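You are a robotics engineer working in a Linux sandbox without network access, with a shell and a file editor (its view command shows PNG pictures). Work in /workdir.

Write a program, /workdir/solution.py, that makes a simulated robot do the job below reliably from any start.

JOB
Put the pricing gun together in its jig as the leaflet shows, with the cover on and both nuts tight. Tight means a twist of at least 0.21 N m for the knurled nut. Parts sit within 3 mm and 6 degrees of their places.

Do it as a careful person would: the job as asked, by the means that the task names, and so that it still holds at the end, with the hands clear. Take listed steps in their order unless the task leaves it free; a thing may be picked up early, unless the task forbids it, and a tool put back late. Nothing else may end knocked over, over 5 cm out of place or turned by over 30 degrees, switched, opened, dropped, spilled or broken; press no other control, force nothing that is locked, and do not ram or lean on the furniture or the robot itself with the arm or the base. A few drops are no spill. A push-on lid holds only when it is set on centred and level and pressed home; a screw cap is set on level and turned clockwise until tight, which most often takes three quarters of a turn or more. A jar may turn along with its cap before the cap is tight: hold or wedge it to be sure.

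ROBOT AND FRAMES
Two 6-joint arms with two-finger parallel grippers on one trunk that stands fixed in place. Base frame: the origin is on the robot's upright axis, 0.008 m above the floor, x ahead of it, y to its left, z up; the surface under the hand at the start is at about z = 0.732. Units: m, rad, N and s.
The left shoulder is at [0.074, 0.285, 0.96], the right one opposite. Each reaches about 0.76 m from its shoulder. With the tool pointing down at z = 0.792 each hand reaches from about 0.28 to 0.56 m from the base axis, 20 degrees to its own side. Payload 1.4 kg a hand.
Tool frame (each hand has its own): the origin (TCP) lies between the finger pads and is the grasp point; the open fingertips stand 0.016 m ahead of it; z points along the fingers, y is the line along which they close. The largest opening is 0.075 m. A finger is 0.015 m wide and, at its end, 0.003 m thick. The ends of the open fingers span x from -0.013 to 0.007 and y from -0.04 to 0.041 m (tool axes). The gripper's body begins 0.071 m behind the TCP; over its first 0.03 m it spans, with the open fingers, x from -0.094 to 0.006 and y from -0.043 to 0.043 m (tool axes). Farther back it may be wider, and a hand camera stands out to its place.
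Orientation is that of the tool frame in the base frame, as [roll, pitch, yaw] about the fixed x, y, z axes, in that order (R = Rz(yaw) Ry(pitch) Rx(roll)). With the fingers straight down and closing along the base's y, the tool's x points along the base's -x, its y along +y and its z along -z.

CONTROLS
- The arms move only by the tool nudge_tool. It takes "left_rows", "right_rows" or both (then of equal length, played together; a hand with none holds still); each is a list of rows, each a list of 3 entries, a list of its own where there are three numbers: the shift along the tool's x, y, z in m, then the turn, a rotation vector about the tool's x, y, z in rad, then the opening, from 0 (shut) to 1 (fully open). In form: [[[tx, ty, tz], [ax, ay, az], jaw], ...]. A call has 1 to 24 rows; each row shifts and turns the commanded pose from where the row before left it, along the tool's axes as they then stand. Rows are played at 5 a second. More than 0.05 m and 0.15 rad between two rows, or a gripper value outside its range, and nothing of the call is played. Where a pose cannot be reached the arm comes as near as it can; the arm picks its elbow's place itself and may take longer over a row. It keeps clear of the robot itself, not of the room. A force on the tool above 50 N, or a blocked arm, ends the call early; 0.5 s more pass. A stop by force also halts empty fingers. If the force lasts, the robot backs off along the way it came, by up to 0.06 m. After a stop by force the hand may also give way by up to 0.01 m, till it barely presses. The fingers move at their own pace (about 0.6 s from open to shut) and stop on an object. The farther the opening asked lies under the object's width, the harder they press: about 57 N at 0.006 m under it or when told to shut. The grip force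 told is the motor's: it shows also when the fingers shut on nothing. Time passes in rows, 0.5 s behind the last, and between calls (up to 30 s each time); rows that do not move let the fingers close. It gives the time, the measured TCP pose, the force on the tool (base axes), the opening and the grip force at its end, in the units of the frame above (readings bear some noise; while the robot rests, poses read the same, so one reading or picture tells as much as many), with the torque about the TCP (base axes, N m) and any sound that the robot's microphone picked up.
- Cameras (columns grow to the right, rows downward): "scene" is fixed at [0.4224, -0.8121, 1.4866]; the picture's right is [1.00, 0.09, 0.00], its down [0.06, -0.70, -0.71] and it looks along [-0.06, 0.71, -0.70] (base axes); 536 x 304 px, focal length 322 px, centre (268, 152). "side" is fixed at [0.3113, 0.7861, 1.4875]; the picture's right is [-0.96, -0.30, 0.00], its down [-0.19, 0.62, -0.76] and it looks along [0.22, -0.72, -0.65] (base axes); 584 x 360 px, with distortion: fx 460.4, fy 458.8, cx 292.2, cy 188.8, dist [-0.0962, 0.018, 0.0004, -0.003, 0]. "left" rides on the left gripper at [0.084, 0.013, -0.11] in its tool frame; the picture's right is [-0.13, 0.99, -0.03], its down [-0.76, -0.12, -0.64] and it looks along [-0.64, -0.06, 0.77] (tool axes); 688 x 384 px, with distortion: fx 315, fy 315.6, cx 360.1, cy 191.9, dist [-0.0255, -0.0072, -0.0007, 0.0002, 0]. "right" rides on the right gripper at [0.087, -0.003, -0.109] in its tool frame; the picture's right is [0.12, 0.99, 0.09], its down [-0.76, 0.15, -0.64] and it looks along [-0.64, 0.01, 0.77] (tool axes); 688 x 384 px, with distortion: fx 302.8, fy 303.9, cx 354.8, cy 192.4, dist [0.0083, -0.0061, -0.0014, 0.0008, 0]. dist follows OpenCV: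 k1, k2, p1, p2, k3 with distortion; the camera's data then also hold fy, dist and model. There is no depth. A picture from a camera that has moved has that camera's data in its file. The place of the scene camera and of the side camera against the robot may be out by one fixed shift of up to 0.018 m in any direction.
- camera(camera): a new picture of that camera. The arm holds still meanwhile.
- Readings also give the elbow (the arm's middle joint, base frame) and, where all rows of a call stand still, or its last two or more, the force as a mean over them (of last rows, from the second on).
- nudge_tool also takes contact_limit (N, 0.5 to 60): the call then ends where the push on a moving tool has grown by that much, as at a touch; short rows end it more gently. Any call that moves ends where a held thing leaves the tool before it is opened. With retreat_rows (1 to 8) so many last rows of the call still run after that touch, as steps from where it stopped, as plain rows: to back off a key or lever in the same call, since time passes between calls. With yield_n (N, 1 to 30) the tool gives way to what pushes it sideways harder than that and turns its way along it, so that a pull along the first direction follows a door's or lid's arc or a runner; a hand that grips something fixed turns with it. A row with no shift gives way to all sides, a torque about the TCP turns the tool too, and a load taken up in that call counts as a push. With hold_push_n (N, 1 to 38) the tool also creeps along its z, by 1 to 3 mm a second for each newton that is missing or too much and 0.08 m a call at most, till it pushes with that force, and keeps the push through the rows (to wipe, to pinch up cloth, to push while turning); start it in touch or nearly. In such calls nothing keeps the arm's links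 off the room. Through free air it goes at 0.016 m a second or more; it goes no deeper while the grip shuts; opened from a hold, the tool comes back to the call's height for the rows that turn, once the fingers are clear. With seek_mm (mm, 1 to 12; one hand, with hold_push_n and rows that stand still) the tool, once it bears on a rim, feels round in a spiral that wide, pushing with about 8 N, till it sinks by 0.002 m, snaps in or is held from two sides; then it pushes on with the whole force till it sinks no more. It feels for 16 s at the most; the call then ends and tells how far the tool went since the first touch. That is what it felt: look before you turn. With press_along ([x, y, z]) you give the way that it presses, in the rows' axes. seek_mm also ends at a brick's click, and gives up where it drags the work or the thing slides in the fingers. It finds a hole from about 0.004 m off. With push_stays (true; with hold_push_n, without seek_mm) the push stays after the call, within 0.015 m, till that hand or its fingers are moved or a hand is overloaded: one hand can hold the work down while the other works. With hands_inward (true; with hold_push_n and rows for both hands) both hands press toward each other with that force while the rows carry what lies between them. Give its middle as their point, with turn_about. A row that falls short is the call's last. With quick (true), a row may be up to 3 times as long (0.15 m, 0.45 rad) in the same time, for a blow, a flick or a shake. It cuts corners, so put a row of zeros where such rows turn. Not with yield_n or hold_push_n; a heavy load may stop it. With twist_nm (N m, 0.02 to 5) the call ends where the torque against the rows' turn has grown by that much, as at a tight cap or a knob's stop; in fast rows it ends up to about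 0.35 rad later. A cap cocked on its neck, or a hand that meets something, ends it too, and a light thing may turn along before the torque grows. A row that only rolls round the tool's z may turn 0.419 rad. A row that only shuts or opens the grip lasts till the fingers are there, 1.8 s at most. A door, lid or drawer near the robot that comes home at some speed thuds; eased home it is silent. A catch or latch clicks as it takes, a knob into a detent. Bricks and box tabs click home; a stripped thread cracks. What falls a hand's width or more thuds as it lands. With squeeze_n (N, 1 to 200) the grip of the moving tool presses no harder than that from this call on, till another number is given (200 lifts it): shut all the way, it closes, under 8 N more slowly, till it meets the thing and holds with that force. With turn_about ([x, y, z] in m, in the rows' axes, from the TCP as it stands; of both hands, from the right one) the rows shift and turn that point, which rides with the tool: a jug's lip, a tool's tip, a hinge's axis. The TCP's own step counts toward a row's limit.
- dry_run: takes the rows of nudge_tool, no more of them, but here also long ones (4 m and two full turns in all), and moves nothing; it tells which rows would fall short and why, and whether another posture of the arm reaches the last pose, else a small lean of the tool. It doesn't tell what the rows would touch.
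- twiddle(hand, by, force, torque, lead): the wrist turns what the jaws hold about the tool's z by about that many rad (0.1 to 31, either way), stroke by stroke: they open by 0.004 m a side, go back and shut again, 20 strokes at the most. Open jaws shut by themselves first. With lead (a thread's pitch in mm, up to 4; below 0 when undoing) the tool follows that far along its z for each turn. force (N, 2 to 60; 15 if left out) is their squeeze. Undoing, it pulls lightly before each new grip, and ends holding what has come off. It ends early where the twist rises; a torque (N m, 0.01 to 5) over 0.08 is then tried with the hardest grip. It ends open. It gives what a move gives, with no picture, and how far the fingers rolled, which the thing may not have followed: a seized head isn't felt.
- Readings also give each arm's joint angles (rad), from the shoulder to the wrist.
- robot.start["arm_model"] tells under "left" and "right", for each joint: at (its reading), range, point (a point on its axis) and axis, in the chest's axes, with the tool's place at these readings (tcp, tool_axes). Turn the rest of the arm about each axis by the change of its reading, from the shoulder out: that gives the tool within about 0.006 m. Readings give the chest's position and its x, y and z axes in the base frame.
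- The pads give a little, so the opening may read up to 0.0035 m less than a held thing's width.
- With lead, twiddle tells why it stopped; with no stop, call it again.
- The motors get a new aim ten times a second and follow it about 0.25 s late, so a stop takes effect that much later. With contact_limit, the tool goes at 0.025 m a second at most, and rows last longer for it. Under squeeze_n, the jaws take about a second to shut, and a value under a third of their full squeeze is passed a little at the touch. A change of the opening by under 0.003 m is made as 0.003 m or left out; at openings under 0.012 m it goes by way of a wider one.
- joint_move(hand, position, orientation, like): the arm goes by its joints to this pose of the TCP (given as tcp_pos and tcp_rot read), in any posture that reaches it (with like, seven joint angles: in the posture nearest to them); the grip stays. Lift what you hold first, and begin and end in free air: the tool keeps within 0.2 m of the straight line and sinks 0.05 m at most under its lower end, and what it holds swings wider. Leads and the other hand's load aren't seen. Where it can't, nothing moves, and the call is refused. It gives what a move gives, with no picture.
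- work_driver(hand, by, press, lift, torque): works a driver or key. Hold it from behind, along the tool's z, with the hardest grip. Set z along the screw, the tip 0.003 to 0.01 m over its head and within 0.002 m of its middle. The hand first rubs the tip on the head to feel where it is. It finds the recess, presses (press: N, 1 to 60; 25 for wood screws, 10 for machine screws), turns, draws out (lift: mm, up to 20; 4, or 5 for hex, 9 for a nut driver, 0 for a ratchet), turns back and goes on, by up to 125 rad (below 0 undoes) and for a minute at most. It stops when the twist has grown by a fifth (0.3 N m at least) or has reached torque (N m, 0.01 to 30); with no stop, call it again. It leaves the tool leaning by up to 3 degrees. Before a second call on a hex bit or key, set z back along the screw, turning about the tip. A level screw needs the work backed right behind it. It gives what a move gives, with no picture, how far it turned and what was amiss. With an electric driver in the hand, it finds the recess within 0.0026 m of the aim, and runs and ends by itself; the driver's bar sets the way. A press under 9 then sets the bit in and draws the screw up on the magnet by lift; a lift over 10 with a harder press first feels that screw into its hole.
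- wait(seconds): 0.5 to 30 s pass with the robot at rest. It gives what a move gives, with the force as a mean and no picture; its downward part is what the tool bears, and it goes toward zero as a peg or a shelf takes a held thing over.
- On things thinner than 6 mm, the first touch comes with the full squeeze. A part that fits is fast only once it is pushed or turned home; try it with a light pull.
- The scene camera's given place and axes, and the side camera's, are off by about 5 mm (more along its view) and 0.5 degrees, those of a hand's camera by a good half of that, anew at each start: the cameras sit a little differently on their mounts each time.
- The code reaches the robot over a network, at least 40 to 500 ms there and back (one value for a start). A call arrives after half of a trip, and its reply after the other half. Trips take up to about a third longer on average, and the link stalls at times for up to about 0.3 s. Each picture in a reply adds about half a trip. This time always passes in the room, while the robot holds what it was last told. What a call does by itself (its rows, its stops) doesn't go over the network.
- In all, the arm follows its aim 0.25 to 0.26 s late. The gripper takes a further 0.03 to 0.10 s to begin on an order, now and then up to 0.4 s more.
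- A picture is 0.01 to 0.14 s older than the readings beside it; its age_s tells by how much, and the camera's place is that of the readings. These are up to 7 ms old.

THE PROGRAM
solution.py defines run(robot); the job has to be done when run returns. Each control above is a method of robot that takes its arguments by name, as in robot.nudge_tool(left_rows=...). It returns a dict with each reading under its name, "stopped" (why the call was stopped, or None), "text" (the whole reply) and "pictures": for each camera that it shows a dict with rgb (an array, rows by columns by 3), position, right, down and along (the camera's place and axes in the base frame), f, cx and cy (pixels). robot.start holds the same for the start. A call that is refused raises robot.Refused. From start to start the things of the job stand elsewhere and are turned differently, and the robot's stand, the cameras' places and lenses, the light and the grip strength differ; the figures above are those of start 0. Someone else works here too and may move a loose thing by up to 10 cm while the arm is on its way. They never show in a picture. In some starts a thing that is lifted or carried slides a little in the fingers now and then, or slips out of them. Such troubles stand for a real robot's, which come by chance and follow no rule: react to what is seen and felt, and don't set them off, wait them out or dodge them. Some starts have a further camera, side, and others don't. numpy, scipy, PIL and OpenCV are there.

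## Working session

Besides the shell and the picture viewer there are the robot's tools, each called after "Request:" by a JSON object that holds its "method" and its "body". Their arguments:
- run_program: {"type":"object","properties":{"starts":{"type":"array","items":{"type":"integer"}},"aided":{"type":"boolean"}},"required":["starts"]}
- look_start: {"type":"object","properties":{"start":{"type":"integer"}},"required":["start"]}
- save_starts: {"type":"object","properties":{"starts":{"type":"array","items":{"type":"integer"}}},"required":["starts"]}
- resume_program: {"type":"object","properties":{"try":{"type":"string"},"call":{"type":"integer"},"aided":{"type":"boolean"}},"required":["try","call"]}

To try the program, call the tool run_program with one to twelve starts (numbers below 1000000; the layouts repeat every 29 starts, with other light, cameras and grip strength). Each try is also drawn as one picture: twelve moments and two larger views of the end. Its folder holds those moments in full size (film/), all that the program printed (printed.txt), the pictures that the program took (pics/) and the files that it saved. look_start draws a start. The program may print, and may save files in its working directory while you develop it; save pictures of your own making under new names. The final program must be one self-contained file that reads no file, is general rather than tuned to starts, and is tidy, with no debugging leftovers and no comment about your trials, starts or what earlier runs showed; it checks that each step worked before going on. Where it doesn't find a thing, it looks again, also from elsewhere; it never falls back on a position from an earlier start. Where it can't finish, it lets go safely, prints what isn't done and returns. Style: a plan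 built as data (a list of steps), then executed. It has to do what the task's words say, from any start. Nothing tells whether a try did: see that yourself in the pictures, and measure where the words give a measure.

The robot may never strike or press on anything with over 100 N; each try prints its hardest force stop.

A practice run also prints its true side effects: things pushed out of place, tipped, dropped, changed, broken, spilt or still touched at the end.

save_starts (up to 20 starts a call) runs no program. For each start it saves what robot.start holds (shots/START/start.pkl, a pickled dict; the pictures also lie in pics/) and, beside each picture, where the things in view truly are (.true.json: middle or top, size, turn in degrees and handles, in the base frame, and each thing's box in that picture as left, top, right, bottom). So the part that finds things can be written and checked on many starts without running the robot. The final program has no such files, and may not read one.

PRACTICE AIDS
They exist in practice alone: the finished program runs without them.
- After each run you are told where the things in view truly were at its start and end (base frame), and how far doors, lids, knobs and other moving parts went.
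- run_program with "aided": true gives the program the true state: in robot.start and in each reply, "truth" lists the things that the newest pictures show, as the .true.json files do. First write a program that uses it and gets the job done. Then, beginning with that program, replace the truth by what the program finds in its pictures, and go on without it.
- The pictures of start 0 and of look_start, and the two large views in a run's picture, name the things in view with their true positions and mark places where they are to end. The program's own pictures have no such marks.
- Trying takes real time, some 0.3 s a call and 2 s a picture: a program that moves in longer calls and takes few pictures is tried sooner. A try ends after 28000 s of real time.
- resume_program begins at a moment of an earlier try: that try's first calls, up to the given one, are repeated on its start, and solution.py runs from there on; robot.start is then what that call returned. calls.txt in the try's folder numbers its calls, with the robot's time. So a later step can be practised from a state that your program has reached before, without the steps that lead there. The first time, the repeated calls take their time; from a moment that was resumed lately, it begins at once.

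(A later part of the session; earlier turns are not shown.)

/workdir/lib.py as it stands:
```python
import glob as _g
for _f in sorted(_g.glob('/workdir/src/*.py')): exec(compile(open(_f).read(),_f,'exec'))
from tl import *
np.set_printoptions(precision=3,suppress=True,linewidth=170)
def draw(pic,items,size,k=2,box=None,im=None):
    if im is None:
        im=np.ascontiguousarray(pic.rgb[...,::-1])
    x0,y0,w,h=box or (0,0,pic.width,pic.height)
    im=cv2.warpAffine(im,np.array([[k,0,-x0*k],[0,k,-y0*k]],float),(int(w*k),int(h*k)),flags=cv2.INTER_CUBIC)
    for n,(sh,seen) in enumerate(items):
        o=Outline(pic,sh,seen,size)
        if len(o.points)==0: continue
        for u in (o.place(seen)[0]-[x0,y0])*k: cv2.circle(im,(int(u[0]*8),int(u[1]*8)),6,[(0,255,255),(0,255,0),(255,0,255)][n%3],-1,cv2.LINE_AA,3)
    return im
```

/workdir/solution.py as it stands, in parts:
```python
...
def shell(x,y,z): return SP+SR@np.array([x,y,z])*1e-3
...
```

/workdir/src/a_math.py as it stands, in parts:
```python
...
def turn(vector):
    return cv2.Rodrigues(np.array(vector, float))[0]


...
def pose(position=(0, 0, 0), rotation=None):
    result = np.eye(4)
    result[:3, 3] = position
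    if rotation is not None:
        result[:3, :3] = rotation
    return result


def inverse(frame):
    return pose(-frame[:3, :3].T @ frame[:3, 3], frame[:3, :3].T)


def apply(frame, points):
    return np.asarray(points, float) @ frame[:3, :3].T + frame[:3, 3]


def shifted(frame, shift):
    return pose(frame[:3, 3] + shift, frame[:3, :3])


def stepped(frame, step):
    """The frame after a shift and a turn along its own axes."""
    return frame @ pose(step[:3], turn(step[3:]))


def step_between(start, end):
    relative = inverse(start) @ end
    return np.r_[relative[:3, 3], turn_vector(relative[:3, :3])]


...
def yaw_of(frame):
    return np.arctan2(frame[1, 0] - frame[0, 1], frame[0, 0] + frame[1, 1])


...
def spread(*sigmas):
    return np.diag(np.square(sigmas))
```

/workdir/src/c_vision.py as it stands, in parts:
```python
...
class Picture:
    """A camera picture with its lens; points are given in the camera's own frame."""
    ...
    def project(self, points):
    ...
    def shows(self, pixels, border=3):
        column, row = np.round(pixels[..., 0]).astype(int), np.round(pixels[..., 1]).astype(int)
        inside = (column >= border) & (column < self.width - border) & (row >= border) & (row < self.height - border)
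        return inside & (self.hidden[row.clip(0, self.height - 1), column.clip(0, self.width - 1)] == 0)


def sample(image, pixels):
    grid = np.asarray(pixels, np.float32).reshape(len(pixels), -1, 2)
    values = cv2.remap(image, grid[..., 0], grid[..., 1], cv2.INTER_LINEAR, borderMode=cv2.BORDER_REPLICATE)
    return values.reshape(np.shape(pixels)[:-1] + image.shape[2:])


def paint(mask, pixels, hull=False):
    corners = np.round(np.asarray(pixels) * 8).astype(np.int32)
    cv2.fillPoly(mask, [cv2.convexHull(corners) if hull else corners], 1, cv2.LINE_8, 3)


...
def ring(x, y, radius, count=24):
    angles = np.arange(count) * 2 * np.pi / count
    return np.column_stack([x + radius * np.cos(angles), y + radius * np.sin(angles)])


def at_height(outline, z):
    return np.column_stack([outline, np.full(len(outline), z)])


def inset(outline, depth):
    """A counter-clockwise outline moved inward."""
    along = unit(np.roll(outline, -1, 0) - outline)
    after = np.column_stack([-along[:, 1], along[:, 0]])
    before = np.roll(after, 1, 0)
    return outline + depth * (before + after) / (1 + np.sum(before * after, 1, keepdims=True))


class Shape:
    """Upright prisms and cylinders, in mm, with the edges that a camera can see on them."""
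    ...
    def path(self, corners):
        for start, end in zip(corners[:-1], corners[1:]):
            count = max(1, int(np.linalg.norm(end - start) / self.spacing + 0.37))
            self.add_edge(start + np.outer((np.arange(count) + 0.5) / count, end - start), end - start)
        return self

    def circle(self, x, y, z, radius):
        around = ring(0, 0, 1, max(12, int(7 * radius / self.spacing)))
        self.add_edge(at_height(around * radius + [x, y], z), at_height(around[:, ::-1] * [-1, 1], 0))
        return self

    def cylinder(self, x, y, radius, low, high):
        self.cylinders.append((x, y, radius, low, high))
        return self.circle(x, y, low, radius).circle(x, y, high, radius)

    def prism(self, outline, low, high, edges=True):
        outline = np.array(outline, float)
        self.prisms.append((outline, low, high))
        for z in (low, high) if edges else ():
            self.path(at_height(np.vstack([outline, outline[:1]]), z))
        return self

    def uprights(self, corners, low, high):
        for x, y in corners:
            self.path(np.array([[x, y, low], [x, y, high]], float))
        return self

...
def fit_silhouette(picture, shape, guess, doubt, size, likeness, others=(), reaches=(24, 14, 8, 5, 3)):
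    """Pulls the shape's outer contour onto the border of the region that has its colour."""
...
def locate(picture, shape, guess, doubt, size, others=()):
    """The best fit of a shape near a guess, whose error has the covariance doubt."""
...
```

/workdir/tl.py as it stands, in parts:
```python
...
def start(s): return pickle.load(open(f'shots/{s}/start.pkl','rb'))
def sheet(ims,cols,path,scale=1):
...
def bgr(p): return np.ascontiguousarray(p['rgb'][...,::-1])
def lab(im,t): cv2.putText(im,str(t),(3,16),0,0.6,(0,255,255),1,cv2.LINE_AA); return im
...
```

```bash
cd /workdir && export OMP_NUM_THREADS=1 OPENBLAS_NUM_THREADS=1
python3 exp/kfit.py; python3 - <<'EOF'
from tl import *
ims=[lab(cv2.resize(bgr(start(s)['pictures']['scene']),(400,230),interpolation=cv2.INTER_AREA),s) for s in range(0,20)]
sheet(ims,4,'v/a.png')
EOF
```

```text
67.20418654345488 [-3.708  0.492 -0.416] -0.5990073292225718
[-1.016  0.436  0.067  0.262 -2.39   4.286] [-2.106 -0.133  1.884] [ 0.382 -0.172  0.012] [ 0.  0. -0.  0.  0. -0.]
[-1.206  1.214 -0.993  2.027 -2.189 -0.944] [ 1.531  0.128 -5.044] [-0.357  0.034  0.005] [-0.  0.  0.  0.  0.  0.]
62.21329646999463 [-4.33  -0.02  -0.111] -0.6741438410451841
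[-1.093  0.378  0.524  0.274 -2.407  4.281] [-2.199 -0.346  1.979] [ 0.365 -0.183  0.004] [-0.     0.003 -0.103  0.32   0.07  -0.   ]
[-1.233 -0.27   0.012  2.093 -2.188 -0.898] [ 1.679 -0.805 -3.915] [-0.386  0.016 -0.005] [ 0.     0.098 -0.151  0.393  0.522  0.   ]
right [-0.3  1.6 -0. ] [-0.13  0.03  0.12] [ 0.24  0.25 -0.42  0.26  0.12  0.11]
right [ 0.4 -0.3 -0.6] [-0.14  0.1  -0.01] [-0.03  0.3  -0.42  0.27  0.07 -0.03]
right [-0.4  1.1  0.7] [ 0.05 -0.06  0.32] [ 0.12 -0.09  0.04 -0.05 -0.07 -0.18]
right [-0.6  0.2  0.5] [-0.03  0.03  0.07] [ 0.05 -0.17  0.22 -0.02  0.01 -0.02]
right [ 0.6 -1.3 -0.8] [-0.18  0.04 -0.05] [-0.12  0.16 -0.13  0.11  0.11 -0.1 ]
right [ 0.8 -1.4  0.1] [-0.13 -0.01 -0.09] [-0.14  0.04 -0.12  0.16  0.1  -0.08]
right [ 0.1 -0.7 -0.3] [-0.04 -0.01 -0.22] [-0.06 -0.08  0.22 -0.13  0.03  0.16]
right [ 0.6 -0.7 -0.4] [-0.02 -0.02 -0.21] [-0.1   0.15 -0.18  0.05  0.02  0.12]
right [-0.6  0.4 -0.6] [-0.12  0.02 -0.02] [ 0.11  0.05  0.07 -0.04  0.09  0.14]
right [0.  2.3 0.2] [ 0.24 -0.2   0.15] [ 0.21 -0.12  0.13 -0.29 -0.14  0.06]
right [0.1 2.1 0.6] [0.17 0.02 0.25] [ 0.18  0.1  -0.32  0.18 -0.18 -0.04]
right [0.2 1.8 0.9] [ 0.37 -0.07  0.28] [ 0.08 -0.09 -0.03 -0.05 -0.37 -0.17]
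right [-0.7  1.7  0.5] [ 0.01 -0.21  0.16] [ 0.23 -0.31  0.44 -0.34  0.01  0.07]
right [ 0.2 -0.7  0.8] [-0.15  0.04 -0.04] [-0.04  0.02 -0.26  0.33  0.12 -0.01]
right [ 0.6 -1.6  0.2] [ 0.09  0.07 -0.15] [-0.24 -0.04  0.02  0.01 -0.12 -0.08]
right [ 0.8 -1.9 -0.3] [-0.   -0.02  0.03] [-0.24 -0.06  0.21 -0.2  -0.11 -0.25]
left [-0.7 -0.8  0.8] [-0.27 -0.12  0.14] [-0.06 -0.36  0.44 -0.32  0.12 -0.23]
left [0.6 0.7 0.2] [ 0.02  0.15 -0.08] [ 0.13  0.18 -0.4   0.35  0.15  0.16]
left [-0.3 -0.6  0.2] [ 0.05  0.   -0.21] [-0.08  0.09 -0.22  0.16  0.01  0.13]
left [-0.4  0.1 -0.1] [ 0.14 -0.15 -0.17] [-0.08 -0.14  0.28 -0.14 -0.16  0.16]
left [ 0.4  0.2 -0.4] [ 0.05  0.08 -0.04] [ 0.06  0.21 -0.34  0.2   0.05  0.09]
left [ 0.7  0.3 -0.8] [ 0.13 -0.13  0.32] [ 0.06  0.16 -0.05 -0.07 -0.18 -0.26]
right [ 1.2  0.2 -0.5] [ 0.02 -0.24 -0.16] [-0.03  0.08 -0.05 -0.25  0.09  0.13]
right [ 1.5 -0.4  0.5] [-0.01 -0.17 -0.16] [-0.11  0.35 -0.8   0.31  0.09  0.05]
right [-0.5  0.7  0.9] [-0.04 -0.15  0.16] [ 0.14 -0.42  0.59 -0.29  0.1  -0.03]
right [-3.1 -1.3 -1.3] [-0.02  0.09 -0.31] [ 0.   -7.77 16.07 -8.21 -0.02  0.32]
right [-0.4 -2.2 -0.5] [-0.17  0.27 -0.12] [-0.23  0.02  0.06  0.24  0.03 -0.11]
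right [ 0.2  0.7 -0.3] [ 0.01 -0.17  0.06] [ 0.11 -0.04  0.11 -0.23  0.04  0.04]
```

View /workdir/v/a.png

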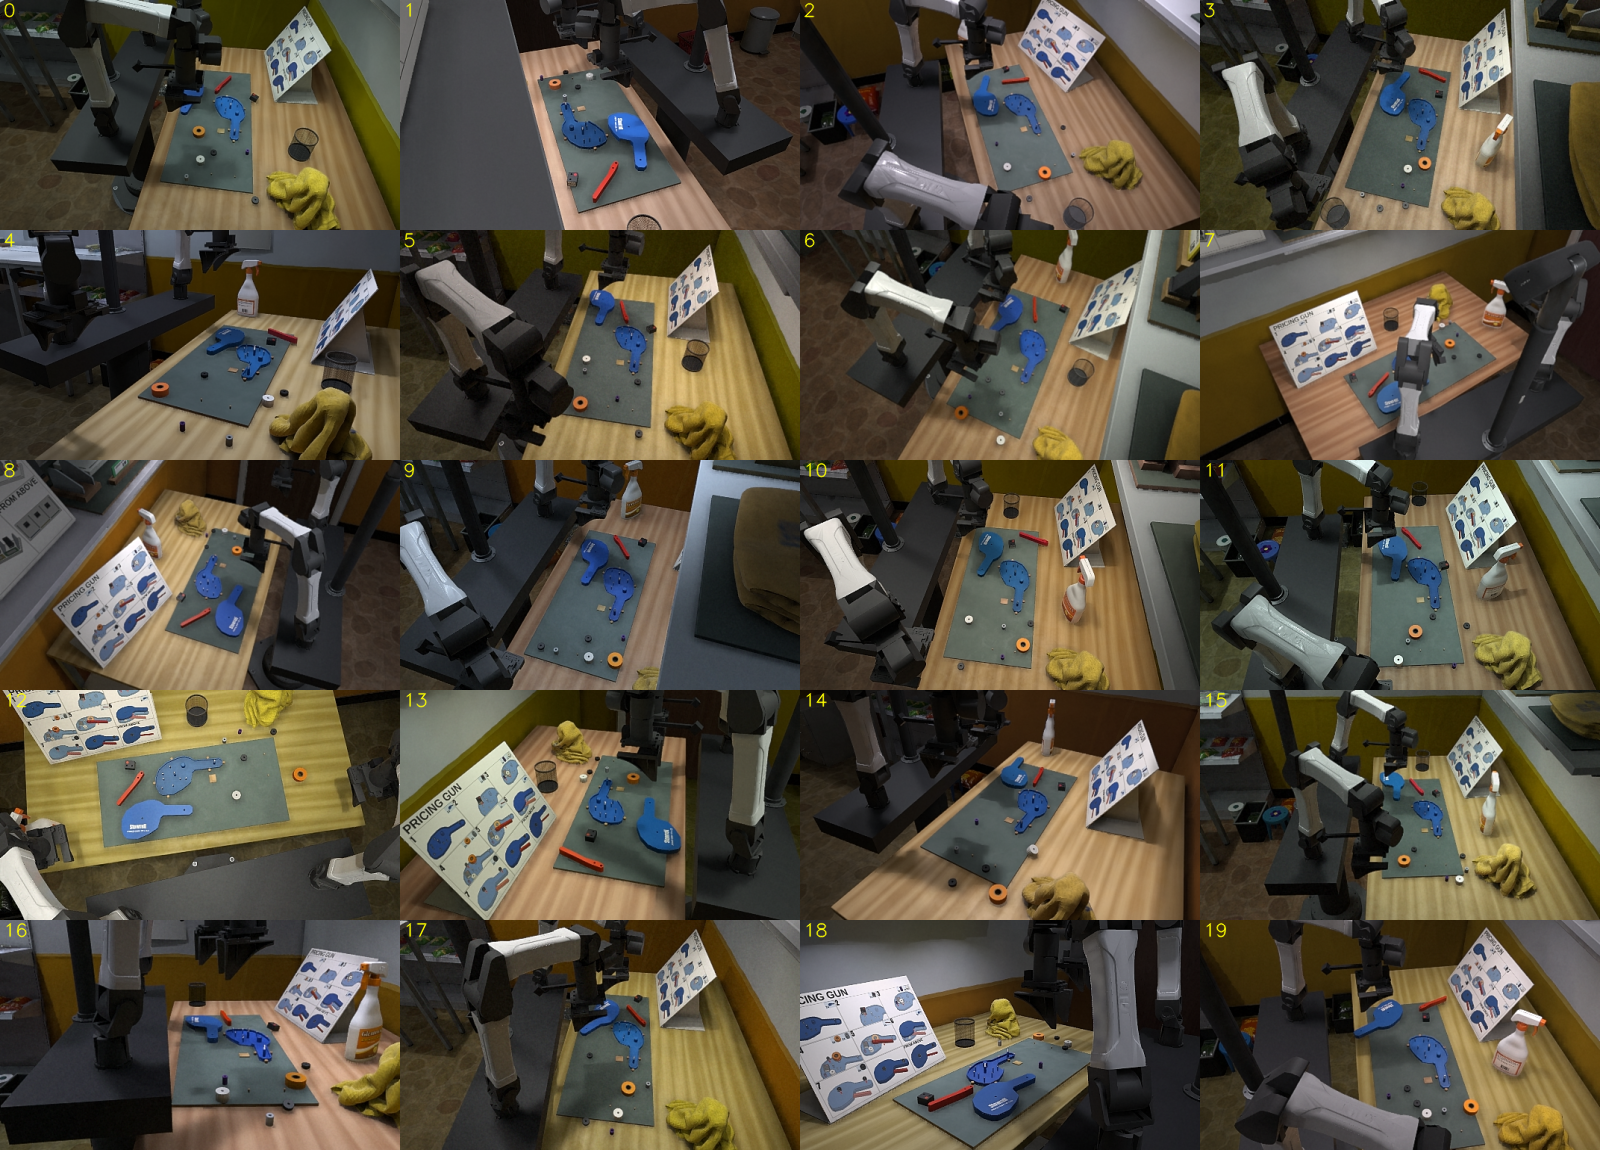

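```bash
cd /workdir && cat > src/b_arm.py <<'EOF'

# ---------------------------------------------------------------- arms

ARM_BASES = {"left": np.array([0.06, 0.3, 0.96]), "right": np.array([0.06, -0.3, 0.96])}
LINKS = np.array([[0, 0, 0], [0.02, 0, 0], [0, 0, 0.264], [0.245, 0, 0.06], [0.074, 0, 0], [0, 0, 0]])
AXES = np.array([[0, 0, 1], [0, 1, 0], [0, 1, 0], [0, 1, 0], [0, 0, -1], [1, 0, 0]], float)
FLANGE_TO_TOOL = pose([0.1663, 0, -0.044], [[0, 0, 1], [0, 1, 0], [-1, 0, 0]])
JOINT_RANGES = np.array([[-2.0, 2.0], [-1.53, 2.05], [-1.33, 1.48], [-1.53, 1.53], [-1.53, 1.53], [-2.05, 2.05]])
JOINT_LAG = np.array([0.0035, 0.004, 0.008, 0.007, 0.003, 0.003])
JOINT_PLAY = 0.2 * DEG
FULL_OPENING = 0.075
FINGERTIP = 0.0157
ROWS_PER_CALL = 24


def pointing(heading, tilt):
    """Tool axes for fingers that point down and lean by tilt toward the heading."""
    heading, tilt = np.broadcast_arrays(heading, tilt)
    ahead = np.stack([np.cos(heading), np.sin(heading), np.zeros(heading.shape)], -1)
    along = np.sin(tilt)[..., None] * ahead - np.cos(tilt)[..., None] * UP
    closing = np.cross(UP, ahead)
    return np.stack([np.cross(closing, along), closing, along], -1)


def chain(hand, joints):
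    """The tool's pose, and a point on each joint's axis with that axis."""
    frame, points, axes = pose(ARM_BASES[hand]), [], []
    for link, axis, angle in zip(LINKS, AXES, joints):
        frame = frame @ pose(link, turn(axis * angle))
        points.append(frame[:3, 3])
        axes.append(frame[:3, :3] @ axis)
    return frame @ FLANGE_TO_TOOL, np.array(points), np.array(axes)


def solve(hand, tools):
    """Joint angles for any number of tool poses; a pose that is too far off gets a straight elbow."""
    flange = tools @ inverse(FLANGE_TO_TOOL)
    x, y, z = np.moveaxis(flange[..., :3, 3] - ARM_BASES[hand], -1, 0)
    swing = np.arctan2(y, x)
    cosine, sine = np.cos(swing)[..., None], np.sin(swing)[..., None]
    outward = cosine * flange[..., 0, :3] + sine * flange[..., 1, :3]
    sideways = cosine * flange[..., 1, :3] - sine * flange[..., 0, :3]
    pitch = np.arctan2(-flange[..., 2, 0], outward[..., 0])
    out = np.hypot(x, y) - LINKS[1, 0] - LINKS[4, 0] * np.cos(pitch)
    up = z + LINKS[4, 0] * np.sin(pitch)
    upper, fore = np.linalg.norm(LINKS[2:4], axis=1)
    bend = np.arccos(np.clip((out ** 2 + up ** 2 - upper ** 2 - fore ** 2) / (2 * upper * fore), -1, 1))
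    shoulder = np.arctan2(out, up) - np.arctan2(fore * np.sin(bend), upper + fore * np.cos(bend))
    elbow = bend - np.arctan2(LINKS[3, 0], LINKS[3, 2])
    return np.stack([swing, shoulder, elbow, pitch - shoulder - elbow, -np.arcsin(sideways[..., 0].clip(-1, 1)),
                     np.arctan2(-sideways[..., 2], sideways[..., 1])], -1)


def leeway(joints):
    """How far the joints are from the ends of their ranges, with the elbow kept well bent."""
    room = np.minimum(joints - JOINT_RANGES[:, 0], JOINT_RANGES[:, 1] - joints).min(-1) - 0.06
    return np.minimum(room, (joints[..., 2] - JOINT_RANGES[2, 0] - 0.3) / 2)


class Arm:
    """One arm. Its readings are off by the errors, which the cameras find: six angles and a shift."""

    def __init__(self, hand, reply):
        self.hand = hand
        self.errors = np.zeros(9)
        self.read(reply)
        self.command, self.jaw = self.reading, self.opening
        self.mount = inverse(self.reading) @ Picture(reply["pictures"][hand]).frame
        self.held = self.hold = None

    def read(self, reply):
        value = {key: np.array(reply[f"{self.hand}_{key}"], float)
                 for key in ("tcp_pos", "tcp_rot", "opening", "contact_force", "torque")}
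        self.reading = pose(value["tcp_pos"], Rotation.from_euler("xyz", value["tcp_rot"]).as_matrix())
        self.joints = solve(self.hand, self.reading)
        self.opening, self.force, self.torque = float(value["opening"]), value["contact_force"], value["torque"]

    def tool_at(self, joints):
        return shifted(chain(self.hand, joints + self.errors[:6])[0], self.errors[6:])

    def joints_for(self, tools):
        return solve(self.hand, pose(-self.errors[6:]) @ tools) - self.errors[:6]

    @property
    def tool(self):
        return self.tool_at(self.joints)

    @property
    def aim(self):
        """Where the tool would be if it followed its command exactly."""
        return self.tool_at(solve(self.hand, self.command))

    def line(self, start, goal, pace=0.03):
        """Joint angles along a straight line, a row apart."""
        step = step_between(start, goal)
        count = int(max(np.linalg.norm(step[:3]) / pace, np.linalg.norm(step[3:]) / 0.13)) + 1
        return [self.joints_for(stepped(start, step * (i + 1) / count)) for i in range(count)]

    def sweep(self, start, goal):
        """Joint angles along a way that stays within reach and changes its height evenly."""
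        first, last = self.joints_for(start), self.joints_for(goal)
        count = int(max(np.linalg.norm((goal - start)[:3, 3]) / 0.035, np.abs(last - first).max() / 0.13)) + 1
        way = []
        for share in np.arange(1, count + 1) / count:
            joints = first + share * (last - first)
            x, y, z = self.tool_at(joints)[:3, 3]
            lever = np.hypot(*([x, y] - ARM_BASES[self.hand][:2]))
            joints[1] += (z - start[2, 3] - share * (goal - start)[2, 3]) / lever
            way.append(joints)
        return way

    def rows(self, way):
        """Rows for a list of joint angles, among which a plain number is a new opening and None a pause."""
        rows = []
        for entry in way:
            goal = chain(self.hand, entry)[0] if np.ndim(entry) else self.command
            self.jaw = entry if isinstance(entry, float) else self.jaw
            start, whole = self.command, step_between(self.command, goal)
            count = int(max(np.linalg.norm(whole[:3]) / 0.048, np.linalg.norm(whole[3:]) / 0.145)) + 1
            for i in range(count):
                here = stepped(start, whole * (i + 1) / count)
                step = step_between(self.command, here).round(8)
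                rows.append([step[:3].tolist(), step[3:].tolist(), float(np.clip(self.jaw / FULL_OPENING, 0, 1))])
                self.command = here
        return rows


class Rig:
    """Both arms and the calls that move them."""

    def __init__(self, robot):
        self.robot = robot
        self.arms = [Arm(hand, robot.start) for hand in HANDS]

    def other(self, arm):
        return self.arms[arm is self.arms[0]]

    def play(self, ways, **options):
        """Plays a way for each arm given; False if it was stopped or fell short."""
        rows = {arm: arm.rows(way) for arm, way in ways.items() if way}
        length = max(map(len, rows.values()), default=0)
        for own in rows.values():
            own += [[[0, 0, 0], [0, 0, 0], own[-1][2]]] * (length - len(own))
        for first in range(0, length, ROWS_PER_CALL):
            batch = {f"{arm.hand}_rows": own[first:first + ROWS_PER_CALL] for arm, own in rows.items()}
            reply = self.robot.nudge_tool(**batch, **options)
            for arm in self.arms:
                arm.read(reply)
            if reply.get("stopped") or "out of reach" in reply["text"]:
                for arm in rows:
                    arm.command = arm.reading
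                return False
        return True

    def nudge(self, arm, goal, pace=0.012):
        """A short move in free air, with each joint's friction allowed for."""
        joints = arm.joints_for(goal)
        ahead = solve(arm.hand, arm.command) - arm.joints
        slack = ahead.clip(-JOINT_LAG, JOINT_LAG)
        moving = ((joints - arm.joints) / 0.002).clip(-1, 1)
        joints = joints + ahead + moving * JOINT_LAG - np.abs(moving) * slack
        return self.play({arm: arm.line(arm.aim, arm.tool_at(joints), pace)})

    def settle(self, arm, goal, within):
        for _ in range(4):
            if np.linalg.norm((goal - arm.tool)[:3, 3]) < within:
                return True
            self.nudge(arm, goal)
        return False


def gripper_pieces(opening):
    """Convex pieces of the fingers and the gripper's body, in the tool's frame."""
    tip = [(6.7, -0.4, 15.7), (6.7, 2.5, 15.7), (-6.6, -0.4, 14.5), (-6.6, 2.5, 13.5)]
    middle = [(6.7, 0, -11.5), (6.7, 7.4, -11.5), (-27.7, 0.5, -11.5), (-27.7, 5, -11.5)]
    root = [(6.7, 23, -49), (6.7, 23, -66), (6.7, 0, -66), (-55, 1, -40), (-55, 15, -49), (-55, 0, -66)]
    body = [(x, y, z) for x, near in ((7, -56), (-94, -46)) for y in (-50, 50) for z in (near, -100)]
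    fingers = [(np.array(piece) * MM + [0, opening / 2, 0]) * [1, side, 1]
               for side in (-1, 1) for piece in (tip + middle, middle + root)]
    return fingers + [np.array(body) * MM]


def open_fingers(hand):
    """The edges of the fully open fingers that their own camera sees."""
    shape = Shape(1.5)
    for side in (-1, 1):
        has_rack = (side == 1) == (hand == "left")
        end = -63.78 if has_rack else -55.67
        paths = [[(-43.33, 1.29, -30), (-6.62, -0.38, 13.48), (6.72, -0.38, 15.7), (6.72, 2.44, 15.7),
                  (6.72, 7.36, -11.49), (6.72, 22.99, -48.99), (6.72, 22.99, end), (-3.28, 22.99, end)]]
        paths += [[(6.72, -14, -56.79), (6.72, -30, -56.79)]] * has_rack
        for corners in paths:
            shape.path((np.array(corners) + [0, 37.55, 0]) * [1, side, 1])
    return shape
EOF
cat > src/d_parts.py <<'EOF'

# ---------------------------------------------------------------- the gun's parts, in mm in the shell's frame

CONTOUR = np.array([
    (11.57, 2.6), (21.89, 10.59), (114.18, 8.73), (125.67, 16.56), (127.55, 33.75), (118.0, 43.26), (27.5, 47.12),
    (10.04, 60.66), (-11.12, 68.32), (-34.15, 67.3), (-78.35, 54.87), (-111.09, 31.83), (-126.54, 1.1),
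    (-127.55, -32.67), (-118.99, -56.58), (-107.35, -66.29), (-68.98, -68.32), (-30.26, -52.87), (0.2, -33.84)])
LEVER = np.array([
    (-74.57, 7.95), (-70.95, 0.48), (-53.72, -3.39), (-17.2, -1.33), (23.92, -8.32), (67.68, -13.55),
    (75.21, -8.76), (73.63, -1.41), (26.19, 4.74), (-37.76, 13.74), (-69.0, 14.16)])
SQUARE = np.array([(-1, -1), (1, -1), (1, 1), (-1, 1)])
BLOCK = SQUARE * [14.28, 17.34]
BOARD = SQUARE * [337.0, 158.9] + [-1.3, -61.6]
PINS = {"head": (-96.67, 10.68), "head 2": (-96.67, -8.56), "ink": (-105.37, -41.28), "feed": (-64.89, -37.47),
        "guide": (-66.83, 33.75), "trigger": (-36.01, -16.3), "trigger 2": (-14.84, -18.22)}
HUB = (-18.69, 33.71)
STUDS = ((-53.36, 2.97), (96.88, 26.02))
BOARD_THICKNESS, FLOOR, WALL, PIN_TOP, STUD_TOP = 8.6, 3.4, 10.7, 21.5, 38.5
PART_HEIGHT, COVER_HEIGHT, NUT_HEIGHT = 21.15, 18.0, 13.35
THREAD_START = 34.3


def shell_shape():
    inner = inset(CONTOUR, 2.77)
    shape = Shape(3.0).prism(CONTOUR, 0, FLOOR, edges=False)
    shape.prism(np.vstack([CONTOUR, inner[::-1]]), FLOOR, WALL, edges=False)
    for outline, z in ((np.vstack([CONTOUR, CONTOUR[:1]]), 0), (CONTOUR[[-1, 0]], FLOOR),
                       (CONTOUR, WALL), (inner, WALL), (inner, FLOOR)):
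        shape.path(at_height(outline, z))
    for pin in PINS.values():
        shape.cylinder(*pin, 2.35, FLOOR, 20.5)
    for stud in STUDS:
        shape.cylinder(*stud, 4.2, FLOOR, 25.3).cylinder(*stud, 2.45, 25.3, 36.7)
    return shape.cylinder(*HUB, 8.06, FLOOR, 19.7)


class Kind:
    """A kind of part. Grips are (x, y, heading, width); a round part can be gripped at any heading."""

    def __init__(self, name, colour, height, marks=(), radius=None, outline=None, grips=(), shape=None):
        self.name, self.colour, self.height, self.marks = name, colour, height, marks
        self.round = radius is not None
        self.outline = ring(0, 0, radius) if self.round else outline
        self.extent = np.linalg.norm(self.outline, axis=1).max()
        self.grips = [(0, 0, 0, 2 * radius)] if self.round else grips
        self.shape = shape or Shape(1.5 if self.extent < 50 else 2.5)
        if self.round:
            self.shape.cylinder(0, 0, radius, 0, height)
        elif shape is None:
            self.shape.prism(outline, 0, height).uprights(outline if len(outline) == 4 else (), 0, height)
        for x, y, size in marks:
            self.shape.circle(x, y, height, size)


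SHELL = Kind("shell", "blue", WALL, outline=CONTOUR, shape=shell_shape())
HEAD = Kind("print head", "dark", PART_HEIGHT, [(-4.74, 9.65, 2.7), (-4.74, -9.65, 2.7), (7.07, 8.45, 4.38)],
            outline=BLOCK, grips=[(0, 0, 0, 34.7), (0, 0, 90, 28.6), (0, 0, 180, 34.7), (0, 0, -90, 28.6)])
INK = Kind("ink roller", "purple", PART_HEIGHT, [(0, 0, 2.71)], radius=6.58)
FEED = Kind("feed wheel", "white", PART_HEIGHT, [(0, 0, 2.8)], radius=15.2)
ROLL = Kind("label roll", "orange", 20.1, [(0, 0, 8.62), (0, 0, 11.32)], radius=23.5)
GUIDE = Kind("guide roller", "grey", PART_HEIGHT, [(0, 0, 2.88)], radius=7.68)
TRIGGER = Kind("trigger", "red", PART_HEIGHT, [(-67.03, 7.04, 3.29), (-45.88, 5.2, 2.69)],
               outline=LEVER, grips=[(-46, 5.45, 1.2, 16.8), (-46, 5.45, 181.2, 16.8)])
COVER = Kind("cover", "blue", COVER_HEIGHT, [(*stud, 2.8) for stud in STUDS],
             outline=CONTOUR, grips=[(42, 28.35, -1.8, 36.3), (42, 28.35, 178.2, 36.3)])
NUT = Kind("nut", "dark", NUT_HEIGHT, [(0, 0, 2.7)], radius=11.6)
EOF
python3 - <<'EOF'
from lib import *
import sys
for s in range(32):
    st=start(s);print(s,st['left_tcp_pos'],st['right_tcp_pos'],list(st['pictures']))
a=Arm('left',start(0));print(a.tool-a.reading,a.mount,a.joints)
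print(pointing(0.,0.))
EOF
```

```text
0 [0.2726, 0.0235, 0.956] [0.2879, -0.2701, 0.9903] ['scene', 'right', 'left', 'side']
1 [0.3234, 0.0858, 0.9641] [0.3474, -0.1868, 0.9641] ['scene', 'right', 'left', 'side']
2 [0.294, 0.1594, 1.0268] [0.2884, -0.4228, 0.9967] ['scene', 'right', 'left', 'side']
3 [0.2685, 0.0494, 0.9557] [0.2153, -0.5104, 0.9981] ['scene', 'right', 'left', 'side']
4 [0.2892, 0.1662, 1.025] [0.266, -0.4575, 0.9578] ['scene', 'right', 'left', 'side']
5 [0.3126, 0.2391, 0.9588] [0.2898, -0.4175, 0.9944] ['scene', 'right', 'left', 'side']
6 [0.2671, 0.0557, 0.9882] [0.3172, -0.2333, 0.9596] ['scene', 'right', 'left', 'side']
7 [0.2552, 0.0957, 1.0044] [0.2498, -0.4809, 0.9945] ['scene', 'right', 'left', 'side']
8 [0.2674, 0.0644, 0.9948] [0.2429, -0.4901, 0.9721] ['scene', 'right', 'left', 'side']
9 [0.2946, 0.1573, 1.0006] [0.268, -0.4554, 0.9605] ['scene', 'right', 'left', 'side']
10 [0.2656, 0.0564, 0.9673] [0.2302, -0.4946, 1.025] ['scene', 'right', 'left', 'side']
11 [0.2963, 0.1526, 0.9666] [0.2692, -0.454, 1.0021] ['scene', 'right', 'left', 'side']
12 [0.2751, 0.4496, 0.9702] [0.2498, -0.4749, 0.9695] ['scene', 'right', 'left', 'side']
13 [0.2994, 0.1477, 1.003] [0.3077, -0.1285, 0.9644] ['scene', 'right', 'left', 'side']
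14 [0.2681, 0.055, 0.9733] [0.2968, -0.2592, 1.0234] ['scene', 'right', 'left', 'side']
15 [0.3173, 0.107, 0.9647] [0.2508, -0.4793, 0.9927] ['scene', 'right', 'left', 'side']
16 [0.2603, 0.0874, 1.0045] [0.2977, -0.1503, 0.9997] ['scene', 'right', 'left', 'side']
17 [0.3449, 0.192, 0.9581] [0.257, -0.0897, 1.0124] ['scene', 'right', 'left', 'side']
18 [0.2686, 0.0549, 0.9875] [0.3353, -0.2983, 1.0046] ['scene', 'right', 'left', 'side']
19 [0.2958, 0.1544, 1.0117] [0.2851, -0.4296, 0.9544] ['scene', 'right', 'left', 'side']
20 [0.3537, 0.1781, 0.9578] [0.3493, -0.1859, 0.9564] ['scene', 'right', 'left', 'side']
21 [0.3288, 0.2173, 0.9727] [0.2777, -0.4458, 0.9703] ['scene', 'right', 'left', 'side']
22 [0.2935, 0.1608, 0.9929] [0.3419, -0.5057, 0.9539] ['scene', 'right', 'left', 'side']
23 [0.2671, 0.0577, 0.9976] [0.3509, -0.2727, 0.965] ['scene', 'right', 'left', 'side']
24 [0.2677, 0.0583, 0.9579] [0.345, -0.2778, 0.9572] ['scene', 'right', 'left', 'side']
25 [0.3155, 0.1132, 0.9871] [0.2613, -0.4687, 1.0245] ['scene', 'right', 'left', 'side']
26 [0.3018, 0.1354, 0.9599] [0.2643, -0.4618, 0.958] ['scene', 'right', 'left', 'side']
27 [0.3104, 0.1188, 0.9654] [0.3112, -0.1279, 0.9673] ['scene', 'right', 'left', 'side']
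28 [0.2578, 0.0886, 1.0163] [0.3222, -0.2313, 0.9707] ['scene', 'right', 'left', 'side']
29 [0.2693, 0.0444, 0.9561] [0.2429, -0.5975, 0.9565] ['scene', 'right', 'left', 'side']
30 [0.261, 0.0822, 0.9986] [0.3373, -0.2595, 0.9651] ['scene', 'right', 'left', 'side']
31 [0.3292, 0.262, 0.9548] [0.2882, -0.4227, 0.9534] ['scene', 'right', 'left', 'side']
[[ 0.  0. -0.  0.]
 [ 0.  0.  0. -0.]
 [ 0.  0. -0. -0.]
 [ 0.  0.  0.  0.]] [[-0.127 -0.762 -0.635  0.084]
 [ 0.991 -0.117 -0.059  0.013]
 [-0.029 -0.637  0.77  -0.11 ]
 [ 0.     0.     0.     1.   ]] [-0.825  0.404 -0.139  1.3   -0.004 -0.823]
[[-1.  0.  0.]
 [ 0.  1.  0.]
 [ 0.  0. -1.]]
```

```bash
cd /workdir && df -h . | tail -1 && cat > src/e_world.py <<'EOF'

# ---------------------------------------------------------------- what is known about the work

def twists(frame, points, axes):
    """The steps that a frame makes when it is turned about each of the axes."""
    return np.hstack([np.cross(axes, frame[:3, 3] - points) @ frame[:3, :3], axes @ frame[:3, :3]]).T


def carried(doubt, source, frame):
    """A doubt about the source frame's pose, as a doubt about a frame that is fixed to it."""
    axes = source[:3, :3].T
    steps = np.hstack([np.vstack([(axes @ frame[:3, :3]).T, np.zeros((3, 3))]), twists(frame, source[:3, 3], axes)])
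    return steps @ doubt @ steps.T


class Thing:
    def __init__(self, kind, frame):
        self.kind, self.frame, self.fitted = kind, frame, False


class World:
    """The shell is the landmark: each picture of it improves its place, the parts' size and the arms' errors."""

    def __init__(self, rig):
        self.rig = rig
        self.size = MM
        self.shell = self.doubt = None
        self.landmark = SHELL.shape
        self.sightings, self.things = [], []
        for arm in rig.arms:
            guess = inverse(arm.mount)
            doubt = carried(spread(0.0025, 0.0025, 0.0035, *[0.3 * DEG] * 3), np.eye(4), guess)
            picture = Picture(rig.robot.start["pictures"][arm.hand])
            arm.mount = inverse(locate(picture, open_fingers(arm.hand), guess, doubt, MM).seen)

    def in_shell(self, x, y, z, yaw=0.0):
        return self.shell @ pose(np.array([x, y, z]) * self.size, turn(UP * yaw))

    def beyond_board(self, points):
        """How far the points lie outside the board's edge."""
        flat = apply(inverse(self.shell), points)[..., :2] / self.size
        return np.maximum(BOARD[0] - flat, flat - BOARD[2]).max(-1) * self.size

    def ground(self, points):
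        return self.shell[2, 3] - BOARD_THICKNESS * self.size * (self.beyond_board(points) > 0)

    def shoot(self, arm):
        picture = Picture(self.rig.robot.camera(camera=arm.hand)["pictures"][arm.hand])
        picture.arm, picture.joints, picture.frame = arm, arm.joints, arm.tool @ arm.mount
        for each, margin in ((self.rig.other(arm), 21), (arm, 7)):
            for piece in gripper_pieces(each.opening):
                corners = apply(inverse(picture.frame) @ each.tool, piece)
                if corners[:, 2].min() > 0.02:
                    paint(picture.hidden, picture.project(corners), hull=True)
            picture.hidden = cv2.dilate(picture.hidden, np.ones((margin, margin), np.uint8))
        return picture

    def look(self, arm):
        picture = self.shoot(arm)
        self.anchor(picture)
        return picture

    def blockers(self, picture, but=None):
        """The parts that may hide something in the picture."""
        for arm in self.rig.arms:
            if arm.held:
                arm.held.frame = arm.tool @ arm.hold
        return [(thing.kind.shape, inverse(picture.frame) @ thing.frame) for thing in self.things if thing is not but]

    def effects(self, arm, joints, frame):
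        """How a thing seems to step with each unknown, and the doubt that the joints' play leaves."""
        _, points, axes = chain(arm.hand, joints + arm.errors[:6])
        by_joint = -twists(frame, points + arm.errors[6:], axes)
        first = 5 + 9 * self.rig.arms.index(arm)
        steps = np.zeros((6, 23))
        steps[:3, :3], steps[5, 3] = frame[:3, :3].T, 1
        steps[:3, 4] = (inverse(frame) @ arm.tool_at(joints) @ arm.mount)[:3, 3]
        steps[:, first:first + 6], steps[:3, first + 6:first + 9] = by_joint, -frame[:3, :3].T
        return steps, by_joint @ by_joint.T * JOINT_PLAY ** 2 + spread(*[0.5 * MM] * 3, *[0.1 * DEG] * 3)

    def anchor(self, picture):
        """Fits the landmark in the picture and, if it shows well, places the camera by it."""
        arm = picture.arm
        picture.frame = arm.tool_at(picture.joints) @ arm.mount
        guess = inverse(picture.frame) @ self.shell
        steps, play = self.effects(arm, picture.joints, self.shell)
        doubt = steps @ self.doubt @ steps.T + play + spread(MM, MM, 0, 0, 0, 0.4 * DEG)
        others = self.blockers(picture)
        fit = locate(picture, self.landmark, guess, doubt, self.size, others)
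        if fit.support < 0.6 and fit.visible > 0.15:
            start = fit_silhouette(picture, self.landmark, guess, 4 * doubt, self.size, likeness(picture, "blue"), others)
            fit = max(fit, Fit(picture, self.landmark, start, guess, 4 * doubt, self.size, others),
                      key=lambda each: each.support)
        picture.anchored = fit.support > 0.5 and fit.count > 40
        if picture.anchored:
            self.sightings = [old for old in self.sightings
                              if old[0] is not arm or np.abs(old[1] - picture.joints).max() > 0.04]
            self.sightings.append((arm, picture.joints, fit, self.size))
            self.calibrate()
            picture.frame = self.shell @ inverse(self.rescaled(fit, self.sightings[-1][3]))
        return fit

    def rescaled(self, fit, size):
        return pose(fit.seen[:3, 3] * self.size / size, fit.seen[:3, :3])

    def calibrate(self):
        sigmas = np.r_[0.02, 0.02, 0.01, 0.08, 0.025, np.tile(np.r_[[1.3 * DEG] * 3, [2.5 * DEG] * 3, [2 * MM] * 3], 2)]
        for _ in range(3):
            stiffness = np.diag(sigmas ** -2.0)
            pull = -stiffness @ np.r_[np.zeros(4), self.size / MM - 1, np.ravel([a.errors for a in self.rig.arms])]
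            for arm, joints, fit, size in self.sightings:
                steps, play = self.effects(arm, joints, self.shell)
                miss = step_between(inverse(arm.tool_at(joints) @ arm.mount) @ self.shell, self.rescaled(fit, size))
                trust = fit.information @ np.linalg.inv(np.eye(6) + play @ fit.information)
                stiffness += steps.T @ trust @ steps
                pull += steps.T @ trust @ miss
            self.doubt = np.linalg.inv(stiffness)
            change = self.doubt @ pull
            self.shell = shifted(self.shell, change[:3]) @ pose(rotation=turn(UP * change[3]))
            self.size *= 1 + change[4]
            for arm, more in zip(self.rig.arms, change[5:].reshape(2, 9)):
                arm.errors = arm.errors + more


# ---------------------------------------------------------------- finding parts

WORK_AREA = np.array([[0.17, -0.6], [0.78, 0.6]])


def likeness(picture, colour):
    r, g, b = np.moveaxis(picture.soft, 2, 0)
    return ((b - r) / (b + r + 20) * 4 - 0.6).clip(0, 1)


def spots(picture, kind, ground, size, count):
    """Poses at which the picture, seen from above, has a patch of the kind's colour and outline."""
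    cell = float(np.clip(kind.extent / 8, 1.5, 4.0)) * MM
    x, y = (np.arange(*ends, cell) for ends in WORK_AREA.T)
    grid = np.stack(np.broadcast_arrays(x, y[:, None], ground + kind.height * size), -1)
    in_camera = apply(inverse(picture.frame), grid)
    pixels = picture.project(in_camera)
    shown = (picture.shows(pixels) & (in_camera[..., 2] > 0.05)).astype(np.float32)
    patches = sample(likeness(picture, kind.colour), pixels) * shown
    half = int(1.15 * kind.extent * size / cell) + 4
    best, best_yaw = np.zeros(shown.shape, np.float32), np.zeros(shown.shape)
    for yaw in np.arange(0, 360, 360 if kind.extent < 50 else 10) * DEG:
        inner = np.zeros((2 * half + 1,) * 2, np.uint8)
        paint(inner, kind.outline @ turn(UP * yaw)[:2, :2].T * size / cell + half)
        outer = cv2.dilate(inner, np.ones((9, 9), np.uint8)) - cv2.dilate(inner, np.ones((3, 3), np.uint8))
        match = cv2.filter2D(patches, -1, (inner / inner.sum() - outer / outer.sum()).astype(np.float32),
                             borderType=cv2.BORDER_CONSTANT)
        best_yaw[match > best] = yaw
        best = np.maximum(best, match)
    found = []
    while len(found) < count and best.max() > 0.15:
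        peak = np.unravel_index(best.argmax(), best.shape)
        found.append((float(best[peak]), pose([*grid[peak][:2], ground], turn(UP * best_yaw[peak]))))
        cv2.circle(best, (int(peak[1]), int(peak[0])), int(min(1.5 * kind.extent, 70) * size / cell), 0, -1)
    return found
EOF
cat > src/g_skills.py <<'EOF'

# ---------------------------------------------------------------- skills

class Trouble(Exception):
    """A step did not work out."""


OVERVIEWS = ((0.33, 0.15, -0.2, -0.25), (0.46, 0.15, -0.2, 0.0), (0.50, 0.30, 0.1, 0.0), (0.35, 0.33, 0.1, -0.25))
OVERVIEW_HEIGHT = 0.95
ROUGH_BOARD_HEIGHT = 0.745
TRAVEL_HEIGHT = 0.085


class Worker:
    def __init__(self, robot):
        self.rig = Rig(robot)
        self.world = World(self.rig)

    @staticmethod
    def overview(arm, x, y, heading, tilt):
        side = 1 if arm.hand == "left" else -1
        return pose([x, side * y, OVERVIEW_HEIGHT], pointing(side * heading, tilt))

    def viewpoint(self, arm, target, aside=0.0, tilt=0.0, height=TRAVEL_HEIGHT):
        """A tool pose whose camera has the target just above the fingertips."""
        straight = np.arctan2(*(target - ARM_BASES[arm.hand])[1::-1])
        for lean in np.arange(tilt, 0.8, 0.05):
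            axes = pointing(straight + aside, lean)
            eye, ray = axes @ arm.mount[:3, 3], axes @ [-np.sin(24 * DEG), 0, np.cos(24 * DEG)]
            tool = pose(target - eye + ray * (self.world.shell[2, 3] + height + eye[2] - target[2]) / ray[2], axes)
            if leeway(arm.joints_for(tool)) > 0.05:
                return tool
        return None

    def survey(self):
        pictures = []
        for view in OVERVIEWS:
            self.rig.play({arm: arm.sweep(arm.aim, self.overview(arm, *view)) for arm in self.rig.arms})
            pictures += [self.world.shoot(arm) for arm in self.rig.arms]
        return pictures

    def find_shell(self, pictures):
        world, fits = self.world, []
        doubt = spread(0.005, 0.005, 0.01, 0.04, 0.04, 0.06)
        found = [(*spot, picture) for picture in pictures for spot in spots(picture, SHELL, ROUGH_BOARD_HEIGHT, MM, 2)]
        for _, frame, picture in sorted(found, key=lambda spot: -spot[0])[:8]:
            guess = inverse(picture.frame) @ frame
            start = fit_silhouette(picture, SHELL.shape, guess, doubt, MM, likeness(picture, "blue"), reaches=(14, 8, 5, 3))
            fits.append((Fit(picture, SHELL.shape, start, guess, doubt, MM), picture))
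        fit, picture = max(fits, key=lambda each: each[0].support * min(each[0].visible, 0.6))
        frame = picture.frame @ fit.seen
        world.shell = pose(frame[:3, 3], turn(UP * yaw_of(frame)))
        world.sightings = [(picture.arm, picture.joints, fit, MM)]
        world.calibrate()
        return fits

    def get_bearings(self):
        world = self.world
        pictures = self.survey()
        self.find_shell(pictures)
        for picture in pictures:
            world.anchor(picture)
        for arm in self.rig.arms:
            rest = arm.aim
            for aside, tilt, height in ((0.0, 0.0, 0.12), (0.7, 0.1, 0.09), (-0.7, 0.35, 0.09)):
                tool = self.viewpoint(arm, world.in_shell(-20, 0, 10)[:3, 3], aside, tilt, height)
                if tool is not None:
                    self.rig.play({arm: arm.sweep(arm.aim, tool)})
                    pictures.append(world.look(arm))
            self.rig.play({arm: arm.sweep(arm.aim, rest)})
        return pictures
EOF
cat > exp/dev.py <<'EOF'


import pickle as _pk, time as _tm
class _Spy:
    def __init__(s,r): s._r=r;s.start=r.start;s.Refused=r.Refused;s.log=[('start',{},s._strip(r.start))]
    def _strip(s,o): return dict(o,pictures={c:{k:v for k,v in p.items() if k!='rgb'} for c,p in o.get('pictures',{}).items()})
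    def __getattr__(s,n):
        def call(**k):
            o=getattr(s._r,n)(**k);s.log.append((n,k,s._strip(o)))
            extra=[l for l in o['text'].split('\n') if 'reach' in l or 'sound' in l or 'stopped' in l or 'hear' in l]
            if extra: note('  !!',extra)
            return o
        return call
_spy=None
def note(*a):
    with np.printoptions(precision=2,suppress=True,linewidth=200): print(len(_spy.log)-1 if _spy else '',*[round(float(x),2) if isinstance(x,(float,np.floating)) else x for x in a],file=open('dbg.txt','a'))
_run=run
def run(robot):
    global _spy
    _spy=_Spy(robot);t=_tm.time()
    try: _run(_spy)
    finally: _pk.dump(_spy.log,open('log.pkl','wb'));note('real s',_tm.time()-t,'cpu',_tm.process_time())
EOF
cat > exp/s1.py <<'EOF'
def run(robot):
    w=Worker(robot);w.get_bearings();W=w.world
    note(W.shell[:3,3]*1e3,yaw_of(W.shell)/DEG,W.size*255.1e3,len(W.sightings),[round(float(s[2].support),2) for s in W.sightings])
    for a in w.rig.arms: note(a.errors[:6]/DEG,a.errors[6:]*1e3)
    a=w.rig.arms[0];w.rig.play({a:a.sweep(a.aim,pose([0.52,0.3,0.99],pointing(0.25,0.7)))});W.shoot(a)
EOF
cat src/*.py exp/s1.py exp/dev.py > solution.py
```

```text
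/dev/vda        252G  1.7G   80G   3% /
```

Request:
{"method": "run_program", "body": {"starts": [0,4], "aided": true}}

```text
start 0: the program ran to its end; ended at 35 s after 28 calls; force stops 0; side effects: none; picture: runs/010_start0/film.png
truly, at the start (base frame, m): price label roll middle [0.363, -0.187, 0.751], turned -55.0 degrees; guide roller middle [0.34, -0.393, 0.751], turned 67.0 degrees; feed wheel middle [0.381, -0.32, 0.751], turned -53.0 degrees; ink roller middle [0.553, -0.267, 0.751], turned -139.0 degrees; print head middle [0.6, 0.05, 0.748], turned 65.0 degrees; trigger lever middle [0.454, 0.132, 0.751], turned 66.0 degrees; pricing gun cover middle [0.287, 0.044, 0.75], turned -103.0 degrees; knurled nut middle [0.427, -0.279, 0.747], turned 95.0 degrees; knurled nut middle [0.571, -0.447, 0.739], turned 139.0 degrees; pricing gun parts board middle [0.422, -0.079, 0.741], turned -92.0 degrees; pricing gun shell middle [0.483, -0.083, 0.76], turned -92.0 degrees
truly, at the end (base frame, m): price label roll middle [0.363, -0.187, 0.751], turned -55.0 degrees; guide roller middle [0.34, -0.393, 0.751], turned 67.0 degrees; feed wheel middle [0.381, -0.32, 0.751], turned -53.0 degrees; ink roller middle [0.553, -0.267, 0.751], turned -139.0 degrees; print head middle [0.6, 0.05, 0.748], turned 65.0 degrees; trigger lever middle [0.454, 0.132, 0.751], turned 66.0 degrees; pricing gun cover middle [0.287, 0.044, 0.75], turned -103.0 degrees; knurled nut middle [0.427, -0.279, 0.747], turned 95.0 degrees; knurled nut middle [0.571, -0.447, 0.739], turned 139.0 degrees; pricing gun leaflet middle [0.791, 0.265, 0.87], turned -89.0 degrees; pricing gun parts board middle [0.422, -0.079, 0.741], turned -92.0 degrees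; pricing gun shell middle [0.483, -0.083, 0.76], turned -92.0 degrees; yellow t-shirt middle [0.72, -0.433, 0.769], its own corners (two of the hem, then the upper outer ends) [[0.636, -0.42, 0.734], [0.728, -0.406, 0.734], [0.732, -0.535, 0.733], [0.665, -0.356, 0.733]], the middle of its top edge [0.805, -0.506, 0.739], 17% lying open; pen pot middle [0.752, -0.237, 0.781], turned -53.0 degrees

start 4: the program ran to its end; ended at 44 s after 28 calls; force stops 0; side effects: none; picture: runs/010_start4/film.png
truly, at the start (base frame, m): price label roll middle [0.364, -0.245, 0.756], turned -60.0 degrees; guide roller middle [0.614, -0.326, 0.748], turned 74.0 degrees; feed wheel middle [0.633, -0.134, 0.748], turned 102.0 degrees; ink roller middle [0.5, -0.337, 0.748], turned -67.0 degrees; print head middle [0.507, 0.257, 0.756], turned -79.0 degrees; trigger lever middle [0.523, 0.339, 0.756], turned 163.0 degrees; pricing gun cover middle [0.34, 0.172, 0.755], turned -97.0 degrees; knurled nut middle [0.422, -0.104, 0.752], turned 83.0 degrees; knurled nut middle [0.656, -0.068, 0.744], turned -57.0 degrees; pricing gun parts board middle [0.437, 0.058, 0.746], turned -84.0 degrees; pricing gun shell middle [0.497, 0.063, 0.765], turned -84.0 degrees
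truly, at the end (base frame, m): price label roll middle [0.364, -0.245, 0.756], turned -60.0 degrees; guide roller middle [0.614, -0.326, 0.748], turned 74.0 degrees; feed wheel middle [0.633, -0.134, 0.748], turned 102.0 degrees; ink roller middle [0.5, -0.337, 0.748], turned -67.0 degrees; print head middle [0.507, 0.257, 0.756], turned -79.0 degrees; trigger lever middle [0.523, 0.339, 0.756], turned 163.0 degrees; pricing gun cover middle [0.34, 0.172, 0.755], turned -97.0 degrees; knurled nut middle [0.422, -0.104, 0.752], turned 83.0 degrees; knurled nut middle [0.656, -0.068, 0.744], turned -57.0 degrees; pricing gun leaflet middle [0.745, 0.389, 0.869], turned -84.0 degrees; pricing gun shell middle [0.497, 0.063, 0.765], turned -84.0 degrees; pricing gun parts board middle [0.437, 0.058, 0.746], turned -84.0 degrees; spray bottle middle [0.272, 0.58, 0.872], turned 176.0 degrees; pen pot middle [0.772, 0.048, 0.786], turned 134.0 degrees
```

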